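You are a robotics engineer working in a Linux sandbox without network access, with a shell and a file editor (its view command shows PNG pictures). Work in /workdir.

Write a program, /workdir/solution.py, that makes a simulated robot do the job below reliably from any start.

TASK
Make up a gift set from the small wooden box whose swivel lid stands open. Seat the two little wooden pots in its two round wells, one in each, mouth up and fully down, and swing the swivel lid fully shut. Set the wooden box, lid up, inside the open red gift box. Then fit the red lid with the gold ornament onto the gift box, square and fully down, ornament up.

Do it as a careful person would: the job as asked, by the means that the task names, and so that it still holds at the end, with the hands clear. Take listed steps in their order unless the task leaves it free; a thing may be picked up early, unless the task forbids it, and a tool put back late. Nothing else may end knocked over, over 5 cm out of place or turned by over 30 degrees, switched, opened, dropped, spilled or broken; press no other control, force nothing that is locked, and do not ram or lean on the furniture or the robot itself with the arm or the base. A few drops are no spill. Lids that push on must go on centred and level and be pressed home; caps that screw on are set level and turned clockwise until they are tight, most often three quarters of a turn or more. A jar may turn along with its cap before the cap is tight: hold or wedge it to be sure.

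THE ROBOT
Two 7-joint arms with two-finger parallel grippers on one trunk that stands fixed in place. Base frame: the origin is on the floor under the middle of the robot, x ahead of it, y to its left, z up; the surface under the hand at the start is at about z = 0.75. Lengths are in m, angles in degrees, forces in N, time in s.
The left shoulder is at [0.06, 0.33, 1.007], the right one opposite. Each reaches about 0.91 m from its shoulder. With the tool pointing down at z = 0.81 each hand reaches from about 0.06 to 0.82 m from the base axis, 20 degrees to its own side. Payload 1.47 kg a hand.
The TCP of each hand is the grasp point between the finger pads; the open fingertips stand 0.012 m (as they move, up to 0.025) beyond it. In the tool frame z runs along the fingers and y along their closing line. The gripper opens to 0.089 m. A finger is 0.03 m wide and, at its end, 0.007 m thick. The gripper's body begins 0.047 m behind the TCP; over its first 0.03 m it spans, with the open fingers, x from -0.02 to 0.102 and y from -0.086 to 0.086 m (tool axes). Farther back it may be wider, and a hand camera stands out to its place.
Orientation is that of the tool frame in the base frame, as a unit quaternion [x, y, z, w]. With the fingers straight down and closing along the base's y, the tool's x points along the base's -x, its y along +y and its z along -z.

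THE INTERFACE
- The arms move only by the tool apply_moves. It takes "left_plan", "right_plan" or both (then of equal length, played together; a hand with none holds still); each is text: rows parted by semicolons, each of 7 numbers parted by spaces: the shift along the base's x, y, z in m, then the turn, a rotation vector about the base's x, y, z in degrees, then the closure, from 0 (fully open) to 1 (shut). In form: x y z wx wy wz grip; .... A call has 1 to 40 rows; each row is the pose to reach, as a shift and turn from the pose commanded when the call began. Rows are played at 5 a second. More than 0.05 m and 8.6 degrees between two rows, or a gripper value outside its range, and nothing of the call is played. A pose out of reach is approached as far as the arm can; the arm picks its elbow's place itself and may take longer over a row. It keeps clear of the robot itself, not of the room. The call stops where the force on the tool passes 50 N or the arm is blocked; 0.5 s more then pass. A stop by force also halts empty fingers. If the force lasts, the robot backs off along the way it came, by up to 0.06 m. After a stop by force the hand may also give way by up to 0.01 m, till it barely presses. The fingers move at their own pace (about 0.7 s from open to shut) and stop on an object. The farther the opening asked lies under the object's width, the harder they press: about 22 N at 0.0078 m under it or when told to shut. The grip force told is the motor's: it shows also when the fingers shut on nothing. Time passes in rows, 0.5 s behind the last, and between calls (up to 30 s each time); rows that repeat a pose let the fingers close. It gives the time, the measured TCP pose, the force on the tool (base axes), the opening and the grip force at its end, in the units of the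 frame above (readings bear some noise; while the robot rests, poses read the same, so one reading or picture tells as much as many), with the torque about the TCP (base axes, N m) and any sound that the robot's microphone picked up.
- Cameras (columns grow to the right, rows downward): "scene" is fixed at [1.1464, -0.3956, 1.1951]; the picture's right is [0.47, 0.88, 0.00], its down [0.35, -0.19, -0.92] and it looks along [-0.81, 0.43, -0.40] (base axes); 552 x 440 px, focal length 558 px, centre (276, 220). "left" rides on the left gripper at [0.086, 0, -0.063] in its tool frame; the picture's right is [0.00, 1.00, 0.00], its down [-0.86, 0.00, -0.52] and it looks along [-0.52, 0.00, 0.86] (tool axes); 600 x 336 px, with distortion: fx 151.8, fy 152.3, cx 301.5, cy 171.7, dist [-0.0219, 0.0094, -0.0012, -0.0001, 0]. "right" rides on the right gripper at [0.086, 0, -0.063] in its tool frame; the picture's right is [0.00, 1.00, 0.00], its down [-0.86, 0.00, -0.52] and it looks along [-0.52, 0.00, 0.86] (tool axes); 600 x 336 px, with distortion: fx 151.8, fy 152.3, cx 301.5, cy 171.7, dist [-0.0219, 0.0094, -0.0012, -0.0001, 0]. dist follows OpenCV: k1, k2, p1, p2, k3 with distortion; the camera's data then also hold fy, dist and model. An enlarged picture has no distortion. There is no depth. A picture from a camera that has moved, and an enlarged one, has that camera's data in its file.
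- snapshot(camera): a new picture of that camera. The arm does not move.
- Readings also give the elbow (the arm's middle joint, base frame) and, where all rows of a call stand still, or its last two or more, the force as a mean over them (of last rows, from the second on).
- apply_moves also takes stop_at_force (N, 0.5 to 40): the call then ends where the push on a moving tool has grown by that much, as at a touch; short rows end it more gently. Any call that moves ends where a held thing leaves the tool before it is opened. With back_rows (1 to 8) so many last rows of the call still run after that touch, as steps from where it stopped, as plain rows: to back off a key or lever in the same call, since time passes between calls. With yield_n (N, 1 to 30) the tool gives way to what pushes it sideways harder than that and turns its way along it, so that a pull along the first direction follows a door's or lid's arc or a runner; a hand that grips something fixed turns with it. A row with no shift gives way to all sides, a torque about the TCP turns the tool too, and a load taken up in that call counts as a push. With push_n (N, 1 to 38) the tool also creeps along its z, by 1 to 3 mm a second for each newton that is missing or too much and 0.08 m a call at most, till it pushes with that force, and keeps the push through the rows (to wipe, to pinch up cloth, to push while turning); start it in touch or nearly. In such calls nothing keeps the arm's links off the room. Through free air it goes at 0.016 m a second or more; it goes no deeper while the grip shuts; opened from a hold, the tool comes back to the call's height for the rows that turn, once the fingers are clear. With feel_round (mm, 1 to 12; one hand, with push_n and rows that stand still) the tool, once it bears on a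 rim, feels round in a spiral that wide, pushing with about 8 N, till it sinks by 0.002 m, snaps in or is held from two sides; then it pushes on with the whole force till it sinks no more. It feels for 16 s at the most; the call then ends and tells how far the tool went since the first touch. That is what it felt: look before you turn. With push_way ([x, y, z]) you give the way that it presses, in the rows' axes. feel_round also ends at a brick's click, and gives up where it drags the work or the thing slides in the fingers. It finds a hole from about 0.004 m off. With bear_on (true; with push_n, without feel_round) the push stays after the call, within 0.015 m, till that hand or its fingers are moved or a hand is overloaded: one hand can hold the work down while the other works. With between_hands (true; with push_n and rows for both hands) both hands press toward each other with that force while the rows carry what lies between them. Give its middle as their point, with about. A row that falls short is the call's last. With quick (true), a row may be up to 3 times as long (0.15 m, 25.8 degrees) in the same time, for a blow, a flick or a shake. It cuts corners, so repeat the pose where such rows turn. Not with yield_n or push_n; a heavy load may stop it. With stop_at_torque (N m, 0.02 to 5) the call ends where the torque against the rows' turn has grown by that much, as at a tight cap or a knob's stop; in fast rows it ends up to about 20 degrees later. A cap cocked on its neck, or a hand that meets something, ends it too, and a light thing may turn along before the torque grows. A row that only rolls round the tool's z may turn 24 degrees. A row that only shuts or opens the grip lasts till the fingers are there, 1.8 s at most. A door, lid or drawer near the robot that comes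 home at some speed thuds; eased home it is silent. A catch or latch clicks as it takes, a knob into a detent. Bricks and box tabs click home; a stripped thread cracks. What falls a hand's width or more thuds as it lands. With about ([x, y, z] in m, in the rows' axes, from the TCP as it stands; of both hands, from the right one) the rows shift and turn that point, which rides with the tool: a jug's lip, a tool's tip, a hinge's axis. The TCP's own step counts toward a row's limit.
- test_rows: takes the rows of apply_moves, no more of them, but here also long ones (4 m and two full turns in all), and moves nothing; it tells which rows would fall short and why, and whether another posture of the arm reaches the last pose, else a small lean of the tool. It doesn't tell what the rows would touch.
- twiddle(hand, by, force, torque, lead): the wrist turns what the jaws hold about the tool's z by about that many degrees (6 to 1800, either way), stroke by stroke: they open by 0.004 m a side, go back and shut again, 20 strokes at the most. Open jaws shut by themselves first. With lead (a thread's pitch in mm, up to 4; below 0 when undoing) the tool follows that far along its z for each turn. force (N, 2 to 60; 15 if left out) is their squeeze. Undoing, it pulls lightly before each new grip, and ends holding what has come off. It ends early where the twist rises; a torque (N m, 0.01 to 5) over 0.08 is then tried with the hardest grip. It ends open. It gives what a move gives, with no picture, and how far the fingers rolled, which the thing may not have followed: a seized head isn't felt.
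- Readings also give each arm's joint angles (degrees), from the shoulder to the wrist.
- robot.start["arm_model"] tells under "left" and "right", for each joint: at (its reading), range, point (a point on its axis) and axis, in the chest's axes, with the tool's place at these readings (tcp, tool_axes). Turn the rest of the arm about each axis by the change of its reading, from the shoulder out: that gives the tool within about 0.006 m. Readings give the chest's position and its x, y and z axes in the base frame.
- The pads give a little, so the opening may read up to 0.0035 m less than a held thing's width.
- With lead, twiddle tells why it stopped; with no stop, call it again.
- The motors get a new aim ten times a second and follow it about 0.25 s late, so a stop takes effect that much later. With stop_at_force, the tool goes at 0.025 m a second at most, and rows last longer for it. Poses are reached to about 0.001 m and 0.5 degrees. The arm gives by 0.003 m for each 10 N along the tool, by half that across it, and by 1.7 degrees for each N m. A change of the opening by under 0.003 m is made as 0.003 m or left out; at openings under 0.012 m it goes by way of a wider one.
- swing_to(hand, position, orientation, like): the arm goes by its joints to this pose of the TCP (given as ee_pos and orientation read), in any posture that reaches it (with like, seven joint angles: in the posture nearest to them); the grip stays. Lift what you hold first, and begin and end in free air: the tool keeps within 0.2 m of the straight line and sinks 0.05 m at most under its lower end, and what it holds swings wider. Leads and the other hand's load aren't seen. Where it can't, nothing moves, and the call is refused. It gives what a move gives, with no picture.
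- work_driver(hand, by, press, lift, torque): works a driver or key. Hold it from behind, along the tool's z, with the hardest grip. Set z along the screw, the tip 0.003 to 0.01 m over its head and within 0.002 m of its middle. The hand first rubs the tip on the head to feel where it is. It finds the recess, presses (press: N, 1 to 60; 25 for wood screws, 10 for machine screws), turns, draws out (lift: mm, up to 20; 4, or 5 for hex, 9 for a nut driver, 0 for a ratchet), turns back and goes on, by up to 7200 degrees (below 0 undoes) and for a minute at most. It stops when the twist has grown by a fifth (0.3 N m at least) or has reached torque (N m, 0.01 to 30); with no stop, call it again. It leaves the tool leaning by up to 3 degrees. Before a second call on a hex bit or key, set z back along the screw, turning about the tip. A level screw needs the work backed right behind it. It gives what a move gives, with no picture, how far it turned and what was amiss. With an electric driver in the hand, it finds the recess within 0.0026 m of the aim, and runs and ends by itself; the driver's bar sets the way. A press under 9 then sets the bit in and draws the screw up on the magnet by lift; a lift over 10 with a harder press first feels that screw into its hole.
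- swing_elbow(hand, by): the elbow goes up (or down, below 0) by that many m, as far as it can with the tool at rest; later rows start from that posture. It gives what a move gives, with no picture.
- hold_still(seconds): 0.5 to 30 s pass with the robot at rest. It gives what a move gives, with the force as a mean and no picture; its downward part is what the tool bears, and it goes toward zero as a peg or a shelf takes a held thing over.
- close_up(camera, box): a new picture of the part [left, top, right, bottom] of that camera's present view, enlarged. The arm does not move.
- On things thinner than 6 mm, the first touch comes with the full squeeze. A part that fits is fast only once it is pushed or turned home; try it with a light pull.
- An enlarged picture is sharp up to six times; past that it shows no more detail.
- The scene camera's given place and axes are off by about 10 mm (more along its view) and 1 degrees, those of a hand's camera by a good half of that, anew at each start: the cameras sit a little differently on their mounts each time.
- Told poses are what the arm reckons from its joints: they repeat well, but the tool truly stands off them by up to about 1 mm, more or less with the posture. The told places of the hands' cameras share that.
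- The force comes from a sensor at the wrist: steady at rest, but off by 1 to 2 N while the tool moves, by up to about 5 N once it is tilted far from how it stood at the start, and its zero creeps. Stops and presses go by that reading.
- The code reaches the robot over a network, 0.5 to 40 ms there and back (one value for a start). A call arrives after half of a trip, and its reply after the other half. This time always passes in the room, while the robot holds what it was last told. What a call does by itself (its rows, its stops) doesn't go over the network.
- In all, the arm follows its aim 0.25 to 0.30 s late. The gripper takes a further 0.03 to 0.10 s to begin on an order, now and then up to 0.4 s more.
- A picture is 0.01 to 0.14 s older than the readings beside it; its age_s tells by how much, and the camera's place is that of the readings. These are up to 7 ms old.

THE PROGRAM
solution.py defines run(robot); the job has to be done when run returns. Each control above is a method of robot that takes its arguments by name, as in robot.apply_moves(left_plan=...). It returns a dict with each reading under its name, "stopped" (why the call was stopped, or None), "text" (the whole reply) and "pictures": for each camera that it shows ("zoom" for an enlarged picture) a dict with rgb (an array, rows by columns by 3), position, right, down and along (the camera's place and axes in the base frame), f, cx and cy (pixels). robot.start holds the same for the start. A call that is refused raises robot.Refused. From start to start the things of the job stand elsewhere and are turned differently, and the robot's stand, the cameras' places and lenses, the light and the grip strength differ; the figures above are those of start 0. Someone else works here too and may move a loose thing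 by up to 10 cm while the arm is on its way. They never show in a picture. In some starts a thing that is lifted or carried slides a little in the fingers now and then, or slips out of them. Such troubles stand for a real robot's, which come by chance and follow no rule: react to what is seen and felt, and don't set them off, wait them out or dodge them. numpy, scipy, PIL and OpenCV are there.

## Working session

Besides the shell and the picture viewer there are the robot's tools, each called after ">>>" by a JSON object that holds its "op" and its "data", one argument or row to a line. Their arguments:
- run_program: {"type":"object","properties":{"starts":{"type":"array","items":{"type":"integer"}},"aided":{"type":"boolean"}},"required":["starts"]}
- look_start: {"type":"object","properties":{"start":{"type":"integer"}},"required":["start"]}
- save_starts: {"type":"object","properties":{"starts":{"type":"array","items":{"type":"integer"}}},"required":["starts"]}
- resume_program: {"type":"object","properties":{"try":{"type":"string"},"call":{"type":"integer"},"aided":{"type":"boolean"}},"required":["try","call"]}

Start 0 reads:
clock: 0.0
left_ee_pos: [0.4596, 0.057, 1.0007]
left_orientation: [-0.001, 1.0, -0.001, 0.0]
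left_force: [0.0, 0.0, 0.0]
left_wrist_torque: [0.0, 0.0, 0.0]
left_width: 0.0888
left_gripper_force: 0.0
left_joint angles: [26.9, 1.5, 7.5, 109.6, -0.2, 68.8, -145.5]
left_elbow: [0.1102, 0.2969, 1.2989]
right_ee_pos: [0.412, -0.3091, 1.0905]
right_orientation: [-0.001, 1.0, 0.0, 0.0]
right_force: [0.0, 0.0, 0.0]
right_wrist_torque: [0.0, 0.0, 0.0]
right_width: 0.0888
right_gripper_force: 0.1
right_joint angles: [82.8, -50.0, -48.7, 117.2, -35.7, 99.0, -139.9]
right_elbow: [0.0741, -0.5359, 1.2219]
chest position: [-0.0001, -0.0, 1.007]
chest axes: [[1.0, 0.0004, 0.0], [-0.0004, 1.0, 0.0], [0.0, 0.0, 1.0]]
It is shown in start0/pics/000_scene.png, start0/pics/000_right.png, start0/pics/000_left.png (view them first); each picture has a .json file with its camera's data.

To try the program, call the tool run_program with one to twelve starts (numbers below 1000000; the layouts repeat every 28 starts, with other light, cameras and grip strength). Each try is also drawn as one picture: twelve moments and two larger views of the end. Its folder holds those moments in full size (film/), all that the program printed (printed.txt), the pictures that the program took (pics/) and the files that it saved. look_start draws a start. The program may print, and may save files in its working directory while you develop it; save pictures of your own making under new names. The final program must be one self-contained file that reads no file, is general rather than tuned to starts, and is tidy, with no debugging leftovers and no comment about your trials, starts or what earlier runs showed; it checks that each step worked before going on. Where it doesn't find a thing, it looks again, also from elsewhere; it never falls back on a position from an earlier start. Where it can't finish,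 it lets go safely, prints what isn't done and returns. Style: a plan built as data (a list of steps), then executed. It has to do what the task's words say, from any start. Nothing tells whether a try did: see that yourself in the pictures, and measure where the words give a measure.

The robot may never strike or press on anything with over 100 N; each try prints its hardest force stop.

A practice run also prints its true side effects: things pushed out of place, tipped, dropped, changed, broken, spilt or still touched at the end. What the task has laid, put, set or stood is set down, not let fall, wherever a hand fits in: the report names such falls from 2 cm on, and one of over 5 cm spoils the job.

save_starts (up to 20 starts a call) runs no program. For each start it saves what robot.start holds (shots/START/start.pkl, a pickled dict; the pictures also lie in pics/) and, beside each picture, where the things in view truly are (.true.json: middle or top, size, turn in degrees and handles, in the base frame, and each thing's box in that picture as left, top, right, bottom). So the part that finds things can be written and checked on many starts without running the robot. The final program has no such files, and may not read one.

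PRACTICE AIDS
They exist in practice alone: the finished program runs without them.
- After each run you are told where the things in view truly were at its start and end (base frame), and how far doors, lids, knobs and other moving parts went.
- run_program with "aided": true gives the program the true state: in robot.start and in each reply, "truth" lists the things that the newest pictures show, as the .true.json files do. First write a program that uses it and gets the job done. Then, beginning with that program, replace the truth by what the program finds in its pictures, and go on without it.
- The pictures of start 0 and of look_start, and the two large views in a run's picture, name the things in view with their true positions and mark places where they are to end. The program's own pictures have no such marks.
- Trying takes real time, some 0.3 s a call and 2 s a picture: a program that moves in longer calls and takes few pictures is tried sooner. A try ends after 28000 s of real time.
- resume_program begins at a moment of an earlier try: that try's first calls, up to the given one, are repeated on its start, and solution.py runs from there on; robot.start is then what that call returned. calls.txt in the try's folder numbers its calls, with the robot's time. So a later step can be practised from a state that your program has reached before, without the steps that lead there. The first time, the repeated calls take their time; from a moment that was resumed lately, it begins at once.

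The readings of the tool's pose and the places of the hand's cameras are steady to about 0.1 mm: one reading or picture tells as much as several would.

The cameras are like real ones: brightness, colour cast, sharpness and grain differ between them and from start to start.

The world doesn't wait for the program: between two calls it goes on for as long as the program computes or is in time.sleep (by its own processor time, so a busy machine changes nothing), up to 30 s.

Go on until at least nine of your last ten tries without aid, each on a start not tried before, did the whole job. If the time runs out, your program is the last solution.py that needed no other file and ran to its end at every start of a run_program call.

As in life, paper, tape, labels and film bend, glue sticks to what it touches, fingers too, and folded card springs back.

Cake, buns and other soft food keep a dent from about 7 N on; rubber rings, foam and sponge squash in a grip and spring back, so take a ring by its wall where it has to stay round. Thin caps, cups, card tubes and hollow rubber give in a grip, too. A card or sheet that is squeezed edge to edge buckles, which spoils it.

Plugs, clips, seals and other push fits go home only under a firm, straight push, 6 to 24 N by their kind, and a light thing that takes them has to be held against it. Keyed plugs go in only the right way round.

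```bash
cd /workdir; ls -laR . | head -50; for f in start0/pics/*.json; do echo $f; cat $f; echo; done; nproc; free -g; python3 -c "import cv2, scipy, numpy; print(cv2.__version__, scipy.__version__, numpy.__version__)"
```

```text
.:
total 16
drwxr-xr-x  4 agent agent 4096 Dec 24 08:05 .
drwxr-xr-x 22 root  root  4096 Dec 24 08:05 ..
drwxr-xr-x  2 agent agent 4096 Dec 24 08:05 pics
drwxr-xr-x  3 agent agent 4096 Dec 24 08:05 start0

./pics:
total 8
drwxr-xr-x 2 agent agent 4096 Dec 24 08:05 .
drwxr-xr-x 4 agent agent 4096 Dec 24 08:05 ..

./start0:
total 12
drwxr-xr-x 3 agent agent 4096 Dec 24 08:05 .
drwxr-xr-x 4 agent agent 4096 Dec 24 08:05 ..
drwxr-xr-x 2 agent agent 4096 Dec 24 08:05 pics

./start0/pics:
total 916
drwxr-xr-x 2 agent agent   4096 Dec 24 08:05 .
drwxr-xr-x 3 agent agent   4096 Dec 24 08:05 ..
-rw-r--r-- 1 agent agent    273 Jan  1  1970 000_left.json
-rw-r--r-- 1 agent agent 294835 Jan  1  1970 000_left.png
-rw-r--r-- 1 agent agent    272 Jan  1  1970 000_right.json
-rw-r--r-- 1 agent agent 295791 Jan  1  1970 000_right.png
-rw-r--r-- 1 agent agent    197 Jan  1  1970 000_scene.json
-rw-r--r-- 1 agent agent 323222 Jan  1  1970 000_scene.png
start0/pics/000_left.json
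{"position": [0.374, 0.0564, 1.0642], "right": [-0.0022, 1.0, -0.0001], "down": [0.8558, 0.002, 0.5173], "along": [0.5173, 0.001, -0.8558], "f": 151.8, "cx": 301.5, "cy": 171.7, "fy": 152.3, "dist": [-0.0219, 0.0094, -0.0012, -0.0001, 0], "model": "radial", "age_s": 0.056}
start0/pics/000_right.json
{"position": [0.3258, -0.3091, 1.1532], "right": [-0.0025, 1.0, 0.0007], "down": [0.8559, 0.0018, 0.517], "along": [0.517, 0.002, -0.856], "f": 151.8, "cx": 301.5, "cy": 171.7, "fy": 152.3, "dist": [-0.0219, 0.0094, -0.0012, -0.0001, 0], "model": "radial", "age_s": 0.037}
start0/pics/000_scene.json
{"position": [1.1464, -0.3956, 1.1951], "right": [0.4734, 0.8809, 0.0], "down": [0.354, -0.1902, -0.9157], "along": [-0.8066, 0.4335, -0.4019], "f": 558.5, "cx": 276.0, "cy": 220.0, "age_s": 0.053}
2
               total        used        free      shared  buff/cache   available
Mem:               3           0           3           0           0           3
Swap:              0           0           0
4.12.0 1.16.1 2.3.5
```

View /workdir/start0/pics/000_scene.png

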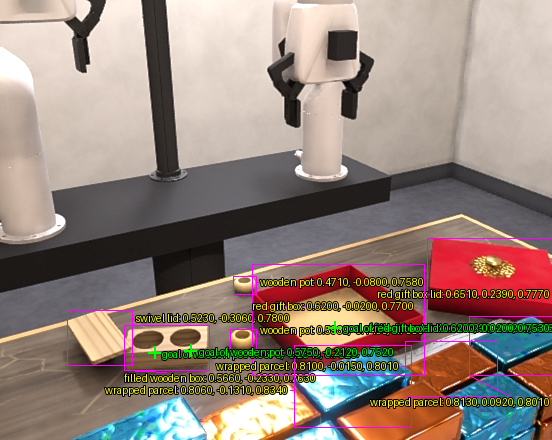

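View /workdir/start0/pics/000_right.png

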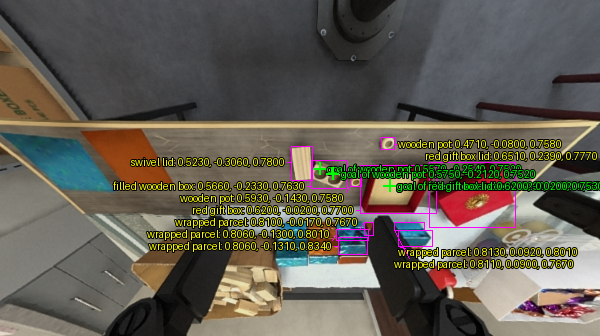

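View /workdir/start0/pics/000_left.png

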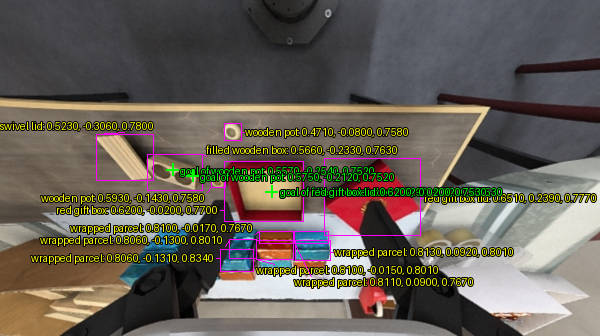

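>>> {"op": "save_starts", "data": {
  "starts": [0,1,2,3,4,5,6,7,8,9,10,11,12,13,14,15,16,17,18,19]
}}

```text
shots/0: start.pkl, pics/000_scene.true.json, pics/000_right.true.json, pics/000_left.true.json
shots/1: start.pkl, pics/000_scene.true.json, pics/000_right.true.json, pics/000_left.true.json
shots/2: start.pkl, pics/000_scene.true.json, pics/000_right.true.json, pics/000_left.true.json
shots/3: start.pkl, pics/000_scene.true.json, pics/000_right.true.json, pics/000_left.true.json
shots/4: start.pkl, pics/000_scene.true.json, pics/000_right.true.json, pics/000_left.true.json
shots/5: start.pkl, pics/000_scene.true.json, pics/000_right.true.json, pics/000_left.true.json
shots/6: start.pkl, pics/000_scene.true.json, pics/000_right.true.json, pics/000_left.true.json
shots/7: start.pkl, pics/000_scene.true.json, pics/000_right.true.json, pics/000_left.true.json
shots/8: start.pkl, pics/000_scene.true.json, pics/000_right.true.json, pics/000_left.true.json
shots/9: start.pkl, pics/000_scene.true.json, pics/000_right.true.json, pics/000_left.true.json
shots/10: start.pkl, pics/000_scene.true.json, pics/000_right.true.json, pics/000_left.true.json
shots/11: start.pkl, pics/000_scene.true.json, pics/000_right.true.json, pics/000_left.true.json
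shots/12: start.pkl, pics/000_scene.true.json, pics/000_right.true.json, pics/000_left.true.json
shots/13: start.pkl, pics/000_scene.true.json, pics/000_right.true.json, pics/000_left.true.json
shots/14: start.pkl, pics/000_scene.true.json, pics/000_right.true.json, pics/000_left.true.json
shots/15: start.pkl, pics/000_scene.true.json, pics/000_right.true.json, pics/000_left.true.json
shots/16: start.pkl, pics/000_scene.true.json, pics/000_right.true.json, pics/000_left.true.json
shots/17: start.pkl, pics/000_scene.true.json, pics/000_right.true.json, pics/000_left.true.json
shots/18: start.pkl, pics/000_scene.true.json, pics/000_right.true.json, pics/000_left.true.json
shots/19: start.pkl, pics/000_scene.true.json, pics/000_right.true.json, pics/000_left.true.json
```

>>> {"op": "save_starts", "data": {
  "starts": [20,21,22,23,24,25,26,27,28,29,30,31,32,33,34,35,36,37,38,39]
}}

```text
shots/20: start.pkl, pics/000_scene.true.json, pics/000_right.true.json, pics/000_left.true.json
shots/21: start.pkl, pics/000_scene.true.json, pics/000_right.true.json, pics/000_left.true.json
shots/22: start.pkl, pics/000_scene.true.json, pics/000_right.true.json, pics/000_left.true.json
shots/23: start.pkl, pics/000_scene.true.json, pics/000_right.true.json, pics/000_left.true.json
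shots/24: start.pkl, pics/000_scene.true.json, pics/000_right.true.json, pics/000_left.true.json
shots/25: start.pkl, pics/000_scene.true.json, pics/000_right.true.json, pics/000_left.true.json
shots/26: start.pkl, pics/000_scene.true.json, pics/000_right.true.json, pics/000_left.true.json
shots/27: start.pkl, pics/000_scene.true.json, pics/000_right.true.json, pics/000_left.true.json
shots/28: start.pkl, pics/000_scene.true.json, pics/000_right.true.json, pics/000_left.true.json
shots/29: start.pkl, pics/000_scene.true.json, pics/000_right.true.json, pics/000_left.true.json
shots/30: start.pkl, pics/000_scene.true.json, pics/000_right.true.json, pics/000_left.true.json
shots/31: start.pkl, pics/000_scene.true.json, pics/000_right.true.json, pics/000_left.true.json
shots/32: start.pkl, pics/000_scene.true.json, pics/000_right.true.json, pics/000_left.true.json
shots/33: start.pkl, pics/000_scene.true.json, pics/000_right.true.json, pics/000_left.true.json
shots/34: start.pkl, pics/000_scene.true.json, pics/000_right.true.json, pics/000_left.true.json
shots/35: start.pkl, pics/000_scene.true.json, pics/000_right.true.json, pics/000_left.true.json
shots/36: start.pkl, pics/000_scene.true.json, pics/000_right.true.json, pics/000_left.true.json
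shots/37: start.pkl, pics/000_scene.true.json, pics/000_right.true.json, pics/000_left.true.json
shots/38: start.pkl, pics/000_scene.true.json, pics/000_right.true.json, pics/000_left.true.json
shots/39: start.pkl, pics/000_scene.true.json, pics/000_right.true.json, pics/000_left.true.json
```

```bash
cd /workdir; ls -R shots/0; cat shots/0/pics/000_scene.true.json; echo; python3 -c "
import pickle
d=pickle.load(open('shots/0/start.pkl','rb'))
for k,v in d.items():
    if k=='pictures':
        for c,p in v.items(): print(c,{kk:(vv if kk!='rgb' else vv.shape) for kk,vv in p.items()})
    else: print(k,repr(v))
"
```

```text
shots/0:
pics
start.pkl

shots/0/pics:
000_left.json
000_left.png
000_left.true.json
000_right.json
000_right.png
000_right.true.json
000_scene.json
000_scene.png
000_scene.true.json
{"time_s": 0.0, "things": [{"name": "wooden pot", "centre": [0.471, -0.08, 0.758], "size": [0.033, 0.033, 0.017], "yaw": 67.0, "tilt": 0, "foot_top_z": [0.75, 0.767], "box": [233, 276, 256, 294]}, {"name": "pin end well", "top": [0.557, -0.254, 0.752], "size": [0.038, 0.038], "yaw": 66.0}, {"name": "wooden pot", "centre": [0.593, -0.143, 0.758], "size": [0.033, 0.033, 0.017], "yaw": 8.0, "tilt": 0, "foot_top_z": [0.75, 0.767], "box": [230, 329, 256, 351]}, {"name": "free end well", "top": [0.575, -0.212, 0.752], "size": [0.038, 0.038], "yaw": 66.0}, {"name": "swivel lid", "centre": [0.523, -0.306, 0.78], "handles": [[0.486, -0.31, 0.78]], "moves": "turns", "axis": [0.0, 0.0, 1.0], "pivot": [0.566, -0.282, 0.776], "now": 120.0, "shut_open": [0.0, 135.0], "box": [67, 310, 132, 365]}, {"name": "filled wooden box", "centre": [0.566, -0.233, 0.763], "size": [0.099, 0.048, 0.026], "yaw": 66.0, "tilt": 0, "foot_top_z": [0.75, 0.776], "box": [124, 325, 209, 370]}, {"name": "red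 gift box", "top": [0.62, -0.02, 0.753], "size": [0.148, 0.14], "yaw": 90.0}, {"name": "red gift box lid", "centre": [0.651, 0.239, 0.777], "size": [0.173, 0.165, 0.055], "yaw": 45.0, "tilt": 0, "foot_top_z": [0.75, 0.804], "handles": [[0.651, 0.239, 0.799]], "box": [427, 238, 552, 328]}, {"name": "red gift box", "centre": [0.62, -0.02, 0.77], "size": [0.165, 0.157, 0.04], "yaw": 90.0, "tilt": 0, "foot_top_z": [0.75, 0.79], "box": [252, 264, 424, 375]}, {"name": "wrapped parcel", "centre": [0.813, 0.092, 0.801], "size": [0.101, 0.05, 0.034], "yaw": 89.0, "tilt": 0, "foot_top_z": [0.784, 0.818], "box": [469, 316, 552, 375]}, {"name": "wrapped parcel", "centre": [0.81, -0.015, 0.801], "size": [0.101, 0.05, 0.034], "yaw": 91.0, "tilt": 0, "foot_top_z": [0.784, 0.818], "box": [405, 341, 497, 396]}, {"name": "wrapped parcel", "centre": [0.811, 0.09, 0.767], "size": [0.101, 0.05, 0.034], "yaw": 89.0, "tilt": 0, "foot_top_z": [0.75, 0.784]}, {"name": "wrapped parcel", "centre": [0.806, -0.131, 0.834], "size": [0.101, 0.05, 0.034], "yaw": 92.0, "tilt": 0, "foot_top_z": [0.818, 0.851], "box": [294, 345, 411, 427]}, {"name": "wrapped parcel", "centre": [0.81, -0.017, 0.767], "size": [0.101, 0.05, 0.034], "yaw": 90.0, "tilt": 0, "foot_top_z": [0.75, 0.784]}, {"name": "wrapped parcel", "centre": [0.806, -0.13, 0.801], "size": [0.101, 0.05, 0.034], "yaw": 92.0, "tilt": 0, "foot_top_z": [0.784, 0.818]}]}
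stopped None
text 'clock: 0.0\nleft_ee_pos: [0.4596, 0.057, 1.0007]\nleft_orientation: [-0.001, 1.0, -0.001, 0.0]\nleft_force: [0.0, 0.0, 0.0]\nleft_wrist_torque: [0.0, 0.0, 0.0]\nleft_width: 0.0888\nleft_gripper_force: 0.0\nleft_joint angles: [26.9, 1.5, 7.5, 109.6, -0.2, 68.8, -145.5]\nleft_elbow: [0.1102, 0.2969, 1.2989]\nright_ee_pos: [0.412, -0.3091, 1.0905]\nright_orientation: [-0.001, 1.0, 0.0, 0.0]\nright_force: [0.0, 0.0, 0.0]\nright_wrist_torque: [0.0, 0.0, 0.0]\nright_width: 0.0888\nright_gripper_force: 0.1\nright_joint angles: [82.8, -50.0, -48.7, 117.2, -35.7, 99.0, -139.9]\nright_elbow: [0.0741, -0.5359, 1.2219]\nchest position: [-0.0001, -0.0, 1.007]\nchest axes: [[1.0, 0.0004, 0.0], [-0.0004, 1.0, 0.0], [0.0, 0.0, 1.0]]'
clock 0.0
left_ee_pos [0.4596, 0.057, 1.0007]
left_orientation [-0.001, 1.0, -0.001, 0.0]
left_force [0.0, 0.0, 0.0]
left_wrist_torque [0.0, 0.0, 0.0]
left_width 0.0888
left_gripper_force 0.0
left_joint angles [26.9, 1.5, 7.5, 109.6, -0.2, 68.8, -145.5]
left_elbow [0.1102, 0.2969, 1.2989]
right_ee_pos [0.412, -0.3091, 1.0905]
right_orientation [-0.001, 1.0, 0.0, 0.0]
right_force [0.0, 0.0, 0.0]
right_wrist_torque [0.0, 0.0, 0.0]
right_width 0.0888
right_gripper_force 0.1
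right_joint angles [82.8, -50.0, -48.7, 117.2, -35.7, 99.0, -139.9]
right_elbow [0.0741, -0.5359, 1.2219]
chest position [-0.0001, -0.0, 1.007]
chest axes [[1.0, 0.0004, 0.0], [-0.0004, 1.0, 0.0], [0.0, 0.0, 1.0]]
scene {'position': array([ 1.1464, -0.3956,  1.1951]), 'right': array([0.4734, 0.8809, 0.    ]), 'down': array([ 0.354 , -0.1902, -0.9157]), 'along': array([-0.8066,  0.4335, -0.4019]), 'f': 558.5, 'cx': 276.0, 'cy': 220.0, 'age_s': 0.053, 'rgb': (440, 552, 3)}
right {'position': array([ 0.3258, -0.3091,  1.1532]), 'right': array([-2.5e-03,  1.0e+00,  7.0e-04]), 'down': array([0.8559, 0.0018, 0.517 ]), 'along': array([ 0.517,  0.002, -0.856]), 'f': 151.8, 'cx': 301.5, 'cy': 171.7, 'fy': 152.3, 'dist': array([-0.0219,  0.0094, -0.0012, -0.0001,  0.    ]), 'model': 'radial', 'age_s': 0.037, 'rgb': (336, 600, 3)}
left {'position': array([0.374 , 0.0564, 1.0642]), 'right': array([-2.2e-03,  1.0e+00, -1.0e-04]), 'down': array([0.8558, 0.002 , 0.5173]), 'along': array([ 0.5173,  0.001 , -0.8558]), 'f': 151.8, 'cx': 301.5, 'cy': 171.7, 'fy': 152.3, 'dist': array([-0.0219,  0.0094, -0.0012, -0.0001,  0.    ]), 'model': 'radial', 'age_s': 0.056, 'rgb': (336, 600, 3)}
arm_model {'left': {'at': [26.93, 1.53, 7.5, 109.64, -0.18, 68.77, -145.47], 'range': [[-175.0, 175.0], [-116.0, 118.0], [-175.0, 175.0], [-3.0, 181.0], [-175.0, 175.0], [-95.0, 178.0], [-175.0, 175.0]], 'point': [[0.06, 0.33, 0.0], [0.06, 0.33, 0.0], [0.067, 0.3265, 0.2929], [0.1102, 0.2968, 0.2915], [0.3967, 0.1002, 0.2402], [0.3967, 0.1002, 0.2402], [0.4594, 0.0571, 0.1433]], 'axis': [[0.0, 0.0, -1.0], [0.4529, 0.8915, 0.0], [-0.0238, 0.0121, -0.9996], [0.5653, 0.8249, -0.0035], [-0.7686, 0.5283, 0.3608], [0.5663, 0.8242, -0.0005], [-0.0008, 0.0011, 1.0]], 'slides': [False, False, False, False, False, False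, False], 'tcp': [0.4595, 0.0569, -0.0065], 'tool_axes': [[-1.0, -0.0006, -0.0008], [-0.0006, 1.0, -0.0011], [0.0008, -0.0011, -1.0]]}, 'right': {'at': [82.78, -50.01, -48.73, 117.21, -35.69, 98.95, -139.88], 'range': [[-175.0, 175.0], [-116.0, 118.0], [-175.0, 175.0], [-3.0, 181.0], [-175.0, 175.0], [-95.0, 178.0], [-175.0, 175.0]], 'point': [[0.06, -0.33, 0.0], [0.06, -0.33, 0.0], [0.0318, -0.5527, 0.1883], [0.0737, -0.5356, 0.2148], [0.3539, -0.3581, 0.3303], [0.3539, -0.3581, 0.3303], [0.4119, -0.3091, 0.2333]], 'axis': [[0.0, 0.0, 1.0], [-0.9921, 0.1257, 0.0], [-0.0963, -0.7601, 0.6426], [-0.5936, 0.5621, 0.5759], [0.7546, 0.6375, 0.1556], [-0.6453, 0.7639, -0.0005], [0.0003, -0.0004, -1.0]], 'slides': [False, False, False, False, False, False, False], 'tcp': [0.412, -0.3092, 0.0835], 'tool_axes': [[-1.0, -0.0012, -0.0003], [-0.0012, 1.0, -0.0004], [0.0003, -0.0004, -1.0]]}}
```

```bash
cd /workdir; mkdir -p dev; cat > dev/summ.py <<'E'
import json,pickle,sys
for s in range(40):
    T={}
    seen={}
    for c in ['scene','left','right']:
        for t in json.load(open(f'shots/{s}/pics/000_{c}.true.json'))['things']:
            key=(t['name'],tuple(t.get('centre',t.get('top'))))
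            T[key]=t
            if 'box' in t: seen.setdefault(key,[]).append(c[0])
    d=pickle.load(open(f'shots/{s}/start.pkl','rb'))
    print('==',s,d['left_ee_pos'],d['right_ee_pos'],d['chest position'],d['pictures']['scene']['position'],d['pictures']['left']['f'])
    for k,t in T.items():
        if 'parcel' in k[0] or 'well' in k[0] or 'top' in t: continue
        print('   ',k[0],k[1],t.get('size'),t.get('yaw'),t.get('now',''),t.get('foot_top_z',''),''.join(seen.get(k,[])))
E
python3 dev/summ.py | head -150
```

```text
== 0 [0.4596, 0.057, 1.0007] [0.412, -0.3091, 1.0905] [-0.0001, -0.0, 1.007] [ 1.1464 -0.3956  1.1951] 151.8
    wooden pot (0.471, -0.08, 0.758) [0.033, 0.033, 0.017] 67.0  [0.75, 0.767] slr
    wooden pot (0.593, -0.143, 0.758) [0.033, 0.033, 0.017] 8.0  [0.75, 0.767] slr
    swivel lid (0.523, -0.306, 0.78) None None 120.0  slr
    filled wooden box (0.566, -0.233, 0.763) [0.099, 0.048, 0.026] 66.0  [0.75, 0.776] slr
    red gift box lid (0.651, 0.239, 0.777) [0.173, 0.165, 0.055] 45.0  [0.75, 0.804] slr
    red gift box (0.62, -0.02, 0.77) [0.165, 0.157, 0.04] 90.0  [0.75, 0.79] slr
== 1 [0.3906, 0.0294, 1.0905] [0.4554, -0.4545, 1.0422] [-0.0, 0.0, 1.0072] [ 0.1825 -0.8107  1.2241] 151.8
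    wooden pot (0.512, -0.313, 0.758) [0.033, 0.033, 0.017] -160.0  [0.75, 0.767] slr
    wooden pot (0.592, -0.335, 0.758) [0.033, 0.033, 0.017] -48.0  [0.75, 0.767] slr
    swivel lid (0.537, -0.274, 0.78) None None 120.0  slr
    filled wooden box (0.47, -0.222, 0.763) [0.099, 0.048, 0.026] 149.0  [0.75, 0.776] slr
    red gift box lid (0.547, 0.37, 0.777) [0.173, 0.165, 0.055] -122.0  [0.75, 0.804] slr
    red gift box (0.62, 0.03, 0.77) [0.165, 0.157, 0.04] 90.0  [0.75, 0.79] slr
    cut sheet of wrapping foil (0.53, -0.75, 0.75) None None   lr
== 2 [0.4614, 0.0338, 0.998] [0.3844, -0.2562, 1.0879] [-0.0001, -0.0001, 1.007] [ 1.0086 -0.6655  1.0531] 151.8
    wooden pot (0.499, -0.38, 0.758) [0.033, 0.033, 0.017] -105.0  [0.75, 0.767] slr
    wooden pot (0.655, -0.33, 0.758) [0.033, 0.033, 0.017] 6.0  [0.75, 0.767] slr
    swivel lid (0.574, -0.269, 0.78) None None 120.0  slr
    filled wooden box (0.631, -0.207, 0.763) [0.099, 0.048, 0.026] 55.0  [0.75, 0.776] slr
    red gift box lid (0.538, 0.288, 0.777) [0.173, 0.165, 0.055] -174.0  [0.75, 0.804] slr
    red gift box (0.62, 0.03, 0.77) [0.165, 0.157, 0.04] 90.0  [0.75, 0.79] slr
== 3 [0.378, 0.1026, 1.0712] [0.4149, -0.205, 1.0227] [-0.0003, -0.0002, 1.007] [ 0.0085 -1.0672  1.1001] 151.8
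    wooden pot (0.557, -0.217, 0.758) [0.033, 0.033, 0.017] 87.0  [0.75, 0.767] slr
    wooden pot (0.447, 0.125, 0.758) [0.033, 0.033, 0.017] 27.0  [0.75, 0.767] slr
    swivel lid (0.628, -0.144, 0.78) None None 120.0  slr
    filled wooden box (0.672, -0.216, 0.763) [0.099, 0.048, 0.026] -51.0  [0.75, 0.776] slr
    red gift box lid (0.523, 0.308, 0.777) [0.173, 0.165, 0.055] -85.0  [0.75, 0.804] slr
    red gift box (0.62, 0.08, 0.77) [0.165, 0.157, 0.04] 90.0  [0.75, 0.79] slr
== 4 [0.4402, 0.1423, 1.001] [0.4198, -0.3305, 1.0216] [-0.0001, 0.0001, 1.0071] [0.3926 0.9034 1.2691] 151.8
    wooden pot (0.591, -0.366, 0.758) [0.033, 0.033, 0.017] 20.0  [0.75, 0.767] slr
    wooden pot (0.454, -0.099, 0.758) [0.033, 0.033, 0.017] 176.0  [0.75, 0.767] slr
    swivel lid (0.648, -0.116, 0.78) None None 120.0  slr
    filled wooden box (0.629, -0.199, 0.763) [0.099, 0.048, 0.026] -96.0  [0.75, 0.776] slr
    red gift box lid (0.537, 0.375, 0.777) [0.173, 0.165, 0.055] -112.0  [0.75, 0.804] slr
    red gift box (0.57, 0.03, 0.77) [0.165, 0.157, 0.04] 90.0  [0.75, 0.79] slr
== 5 [0.3837, 0.0802, 1.0878] [0.4818, -0.4117, 1.0644] [0.0001, -0.0002, 1.007] [ 0.4123 -0.8239  1.1884] 151.8
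    wooden pot (0.53, -0.279, 0.758) [0.033, 0.033, 0.017] 114.0  [0.75, 0.767] slr
    wooden pot (0.619, -0.366, 0.758) [0.033, 0.033, 0.017] -7.0  [0.75, 0.767] slr
    swivel lid (0.669, -0.145, 0.78) None None 120.0  slr
    filled wooden box (0.683, -0.228, 0.763) [0.099, 0.048, 0.026] -74.0  [0.75, 0.776] slr
    red gift box lid (0.666, 0.224, 0.777) [0.173, 0.165, 0.055] -178.0  [0.75, 0.804] slr
    red gift box (0.62, 0.03, 0.77) [0.165, 0.157, 0.04] 90.0  [0.75, 0.79] slr
== 6 [0.453, 0.0966, 0.9887] [0.4705, -0.3391, 1.0172] [-0.0001, -0.0002, 1.0071] [1.2412 0.4179 1.1684] 151.8
    wooden pot (0.538, -0.164, 0.758) [0.033, 0.033, 0.017] 0.0  [0.75, 0.767] slr
    wooden pot (0.611, -0.322, 0.758) [0.033, 0.033, 0.017] 13.0  [0.75, 0.767] slr
    swivel lid (0.707, -0.238, 0.78) None None 120.0  slr
    filled wooden box (0.657, -0.17, 0.763) [0.099, 0.048, 0.026] 133.0  [0.75, 0.776] slr
    red gift box lid (0.56, 0.307, 0.777) [0.173, 0.165, 0.055] 161.0  [0.75, 0.804] slr
    red gift box (0.67, 0.08, 0.77) [0.165, 0.157, 0.04] 90.0  [0.75, 0.79] slr
== 7 [0.3904, 0.0322, 1.0908] [0.4712, -0.3839, 1.0685] [-0.0, 0.0, 1.007] [ 0.9823 -0.7128  1.1927] 151.8
    wooden pot (0.554, -0.436, 0.758) [0.033, 0.033, 0.017] -146.0  [0.75, 0.767] slr
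    wooden pot (0.495, -0.159, 0.758) [0.033, 0.033, 0.017] -78.0  [0.75, 0.767] slr
    swivel lid (0.385, -0.313, 0.78) None None 120.0  slr
    filled wooden box (0.469, -0.324, 0.763) [0.099, 0.048, 0.026] -1.0  [0.75, 0.776] slr
    red gift box lid (0.52, 0.291, 0.777) [0.173, 0.165, 0.055] 180.0  [0.75, 0.804] slr
    red gift box (0.62, 0.03, 0.77) [0.165, 0.157, 0.04] 90.0  [0.75, 0.79] slr
== 8 [0.3861, 0.0658, 1.074] [0.4349, -0.3378, 1.0614] [-0.0002, -0.0, 1.007] [ 0.8042 -0.7647  1.2433] 151.8
    wooden pot (0.486, -0.28, 0.758) [0.033, 0.033, 0.017] -52.0  [0.75, 0.767] slr
    wooden pot (0.577, -0.087, 0.758) [0.033, 0.033, 0.017] 0.0  [0.75, 0.767] slr
    swivel lid (0.552, -0.395, 0.78) None None 120.0  slr
    filled wooden box (0.615, -0.339, 0.763) [0.099, 0.048, 0.026] 48.0  [0.75, 0.776] slr
    red gift box lid (0.607, 0.4, 0.777) [0.173, 0.165, 0.055] 5.0  [0.75, 0.804] slr
    red gift box (0.62, 0.03, 0.77) [0.165, 0.157, 0.04] 90.0  [0.75, 0.79] slr
== 9 [0.3888, 0.0485, 1.091] [0.45, -0.3963, 1.0224] [0.0, 0.0002, 1.0071] [-0.0066 -0.719   1.0845] 151.8
    wooden pot (0.565, -0.041, 0.758) [0.033, 0.033, 0.017] -22.0  [0.75, 0.767] slr
    wooden pot (0.49, -0.275, 0.758) [0.033, 0.033, 0.017] -10.0  [0.75, 0.767] slr
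    swivel lid (0.721, -0.245, 0.78) None None 120.0  slr
    filled wooden box (0.685, -0.322, 0.763) [0.099, 0.048, 0.026] -109.0  [0.75, 0.776] slr
    red gift box lid (0.574, 0.348, 0.777) [0.173, 0.165, 0.055] 175.0  [0.75, 0.804] slr
    cut sheet of wrapping foil (0.58, -0.7, 0.75) None None   lr
    red gift box (0.67, 0.08, 0.77) [0.165, 0.157, 0.04] 90.0  [0.75, 0.79] slr
== 10 [0.4484, 0.1153, 0.9924] [0.3774, -0.2677, 1.087] [0.0001, -0.0, 1.0071] [ 0.9528 -0.6527  1.2205] 151.8
    wooden pot (0.539, -0.359, 0.758) [0.033, 0.033, 0.017] 81.0  [0.75, 0.767] slr
    wooden pot (0.514, -0.101, 0.758) [0.033, 0.033, 0.017] 150.0  [0.75, 0.767] slr
    swivel lid (0.596, -0.246, 0.78) None None 120.0  slr
    filled wooden box (0.67, -0.206, 0.763) [0.099, 0.048, 0.026] 35.0  [0.75, 0.776] slr
    red gift box lid (0.509, 0.329, 0.777) [0.173, 0.165, 0.055] 159.0  [0.75, 0.804] slr
    red gift box (0.62, 0.03, 0.77) [0.165, 0.157, 0.04] 90.0  [0.75, 0.79] slr
== 11 [0.4467, 0.123, 1.0395] [0.407, -0.2205, 1.0654] [-0.0001, -0.0, 1.0069] [1.0425 0.5469 1.2114] 151.8
    wooden pot (0.558, -0.329, 0.758) [0.033, 0.033, 0.017] 37.0  [0.75, 0.767] slr
    wooden pot (0.502, -0.295, 0.758) [0.033, 0.033, 0.017] 100.0  [0.75, 0.767] slr
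    swivel lid (0.641, -0.211, 0.78) None None 120.0  slr
    filled wooden box (0.651, -0.127, 0.763) [0.099, 0.048, 0.026] 90.0  [0.75, 0.776] slr
    red gift box lid (0.601, 0.258, 0.777) [0.173, 0.165, 0.055] 77.0  [0.75, 0.804] slr
    red gift box (0.62, 0.03, 0.77) [0.165, 0.157, 0.04] 90.0  [0.75, 0.79] slr
== 12 [0.4867, 0.1106, 1.0004] [0.4408, -0.3021, 1.049] [-0.0, -0.0, 1.0072] [ 0.459  -0.7892  1.1314] 151.8
    wooden pot (0.411, -0.333, 0.758) [0.033, 0.033, 0.017] 20.0  [0.75, 0.767] slr
    wooden pot (0.448, -0.28, 0.758) [0.033, 0.033, 0.017] -6.0  [0.75, 0.767] slr
    swivel lid (0.557, -0.306, 0.78) None None 120.0  slr
    filled wooden box (0.555, -0.222, 0.763) [0.099, 0.048, 0.026] 98.0  [0.75, 0.776] slr
    red gift box lid (0.525, 0.334, 0.777) [0.173, 0.165, 0.055] -13.0  [0.75, 0.804] slr
    red gift box (0.57, 0.08, 0.77) [0.165, 0.157, 0.04] 90.0  [0.75, 0.79] slr
== 13 [0.4622, -0.0306, 1.0106] [0.4779, -0.4119, 1.0629] [0.0, -0.0001, 1.0069] [ 0.8186 -0.8084  1.0439] 151.8
    wooden pot (0.552, -0.395, 0.758) [0.033, 0.033, 0.017] 123.0  [0.75, 0.767] slr
    wooden pot (0.486, -0.332, 0.758) [0.033, 0.033, 0.017] -29.0  [0.75, 0.767] slr
    swivel lid (0.522, -0.325, 0.78) None None 120.0  slr
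    filled wooden box (0.606, -0.333, 0.763) [0.099, 0.048, 0.026] 2.0  [0.75, 0.776] slr
    red gift box lid (0.541, 0.245, 0.777) [0.173, 0.165, 0.055] 127.0  [0.75, 0.804] slr
    red gift box (0.57, -0.02, 0.77) [0.165, 0.157, 0.04] 90.0  [0.75, 0.79] slr
== 14 [0.3903, 0.0341, 1.0563] [0.4508, -0.3878, 1.056] [0.0001, 0.0001, 1.007] [1.0149 0.6281 1.1819] 151.8
    wooden pot (0.537, -0.47, 0.758) [0.033, 0.033, 0.017] 12.0  [0.75, 0.767] slr
    wooden pot (0.45, -0.009, 0.758) [0.033, 0.033, 0.017] -20.0  [0.75, 0.767] slr
    swivel lid (0.436, -0.268, 0.78) None None 120.0  slr
    filled wooden box (0.456, -0.186, 0.763) [0.099, 0.048, 0.026] 83.0  [0.75, 0.776] slr
    red gift box lid (0.51, 0.312, 0.777) [0.173, 0.165, 0.055] -16.0  [0.75, 0.804] slr
    red gift box (0.62, -0.02, 0.77) [0.165, 0.157, 0.04] 90.0  [0.75, 0.79] slr
== 15 [0.3886, 0.0468, 1.0897] [0.465, -0.4409, 1.0208] [0.0, -0.0001, 1.0071] [1.2293 0.3918 1.269 ] 151.8
    wooden pot (0.661, -0.486, 0.758) [0.033, 0.033, 0.017] -163.0  [0.75, 0.767] slr
    wooden pot (0.523, -0.335, 0.758) [0.033, 0.033, 0.017] 135.0  [0.75, 0.767] slr
    swivel lid (0.602, -0.265, 0.78) None None 120.0  slr
    filled wooden box (0.609, -0.181, 0.763) [0.099, 0.048, 0.026] 92.0  [0.75, 0.776] slr
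    red gift box lid (0.605, 0.239, 0.777) [0.173, 0.165, 0.055] -125.0  [0.75, 0.804] slr
    red gift box (0.67, -0.02, 0.77) [0.165, 0.157, 0.04] 90.0  [0.75, 0.79] slr
== 16 [0.4623, 0.0041, 1.058] [0.4488, -0.4571, 1.0739] [0.0001, -0.0001, 1.007] [1.0489 1.0227 1.2004] 151.8
    wooden pot (0.655, -0.479, 0.758) [0.033, 0.033, 0.017] -166.0  [0.75, 0.767] slr
    wooden pot (0.659, -0.291, 0.758) [0.033, 0.033, 0.017] 111.0  [0.75, 0.767] slr
    swivel lid (0.468, -0.318, 0.78) None None 120.0  slr
    filled wooden box (0.541, -0.36, 0.763) [0.099, 0.048, 0.026] -23.0  [0.75, 0.776] slr
    red gift box lid (0.578, 0.237, 0.777) [0.173, 0.165, 0.055] 78.0  [0.75, 0.804] slr
    red gift box (0.62, -0.02, 0.77) [0.165, 0.157, 0.04] 90.0  [0.75, 0.79] slr
== 17 [0.4623, 0.0145, 1.0388] [0.4486, -0.3379, 1.0379] [-0.0, -0.0, 1.0071] [0.8709 0.8441 1.1439] 151.8
    wooden pot (0.439, -0.024, 0.758) [0.033, 0.033, 0.017] 77.0  [0.75, 0.767] slr
    wooden pot (0.448, -0.132, 0.758) [0.033, 0.033, 0.017] -94.0  [0.75, 0.767] slr
    swivel lid (0.466, -0.386, 0.78) None None 120.0  slr
    filled wooden box (0.55, -0.384, 0.763) [0.099, 0.048, 0.026] 8.0  [0.75, 0.776] slr
    red gift box lid (0.558, 0.379, 0.777) [0.173, 0.165, 0.055] 36.0  [0.75, 0.804] slr
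    red gift box (0.57, 0.03, 0.77) [0.165, 0.157, 0.04] 90.0  [0.75, 0.79] slr
== 18 [0.387, 0.0541, 1.0901] [0.4156, -0.3336, 1.0627] [-0.0, 0.0002, 1.007] [ 1.2013 -0.3412  1.211 ] 151.8
    wooden pot (0.642, -0.273, 0.758) [0.033, 0.033, 0.017] -162.0  [0.75, 0.767] slr
    wooden pot (0.54, -0.135, 0.758) [0.033, 0.033, 0.017] -61.0  [0.75, 0.767] slr
    swivel lid (0.484, -0.176, 0.78) None None 120.0  slr
    filled wooden box (0.538, -0.241, 0.763) [0.099, 0.048, 0.026] -43.0  [0.75, 0.776] slr
    red gift box lid (0.545, 0.378, 0.777) [0.173, 0.165, 0.055] 169.0  [0.75, 0.804] slr
    red gift box (0.62, 0.08, 0.77) [0.165, 0.157, 0.04] 90.0  [0.75, 0.79] slr
== 19 [0.3766, 0.1074, 1.0855] [0.4246, -0.184, 1.0483] [-0.0001, -0.0001, 1.0069] [1.0367 0.6495 1.221 ] 151.8
    wooden pot (0.416, -0.016, 0.758) [0.033, 0.033, 0.017] -41.0  [0.75, 0.767] slr
    wooden pot (0.617, -0.217, 0.758) [0.033, 0.033, 0.017] 61.0  [0.75, 0.767] slr
    swivel lid (0.375, -0.066, 0.78) None None 120.0  slr
    filled wooden box (0.413, -0.141, 0.763) [0.099, 0.048, 0.026] -56.0  [0.75, 0.776] slr
    red gift box lid (0.477, 0.36, 0.777) [0.173, 0.165, 0.055] 16.0  [0.75, 0.804] slr
    red gift box (0.57, 0.08, 0.77) [0.165, 0.157, 0.04] 90.0  [0.75, 0.79] slr
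== 20 [0.4509, 0.1058, 1.032] [0.3994, -0.2339, 1.0798] [0.0001, -0.0002, 1.0069] [-0.0353 -1.0632  1.352 ] 151.8
    wooden pot (0.509, -0.39, 0.758) [0.033, 0.033, 0.017] 121.0  [0.75, 0.767] slr
    wooden pot (0.597, -0.268, 0.758) [0.033, 0.033, 0.017] 108.0  [0.75, 0.767] slr
    swivel lid (0.485, -0.074, 0.78) None None 120.0  slr
    filled wooden box (0.459, -0.155, 0.763) [0.099, 0.048, 0.026] -101.0  [0.75, 0.776] slr
    red gift box lid (0.476, 0.333, 0.777) [0.173, 0.165, 0.055] 41.0  [0.75, 0.804] slr
    red gift box (0.57, 0.08, 0.77) [0.165, 0.157, 0.04] 90.0  [0.75, 0.79] slr
== 21 [0.3885, 0.0475, 1.0825] [0.4607, -0.4363, 1.0501] [-0.0, -0.0, 1.007] [ 0.2828 -0.9015  1.0744] 151.8
```

```bash
cd /workdir; python3 -c "
from PIL import Image
W=Image.new('RGB',(552*3,440*3))
for i in range(9):
    W.paste(Image.open(f'shots/{i}/pics/000_scene.png'),(552*(i%3),440*(i//3)))
W.save('dev/m.png')
"
```

```text
(no output)
```

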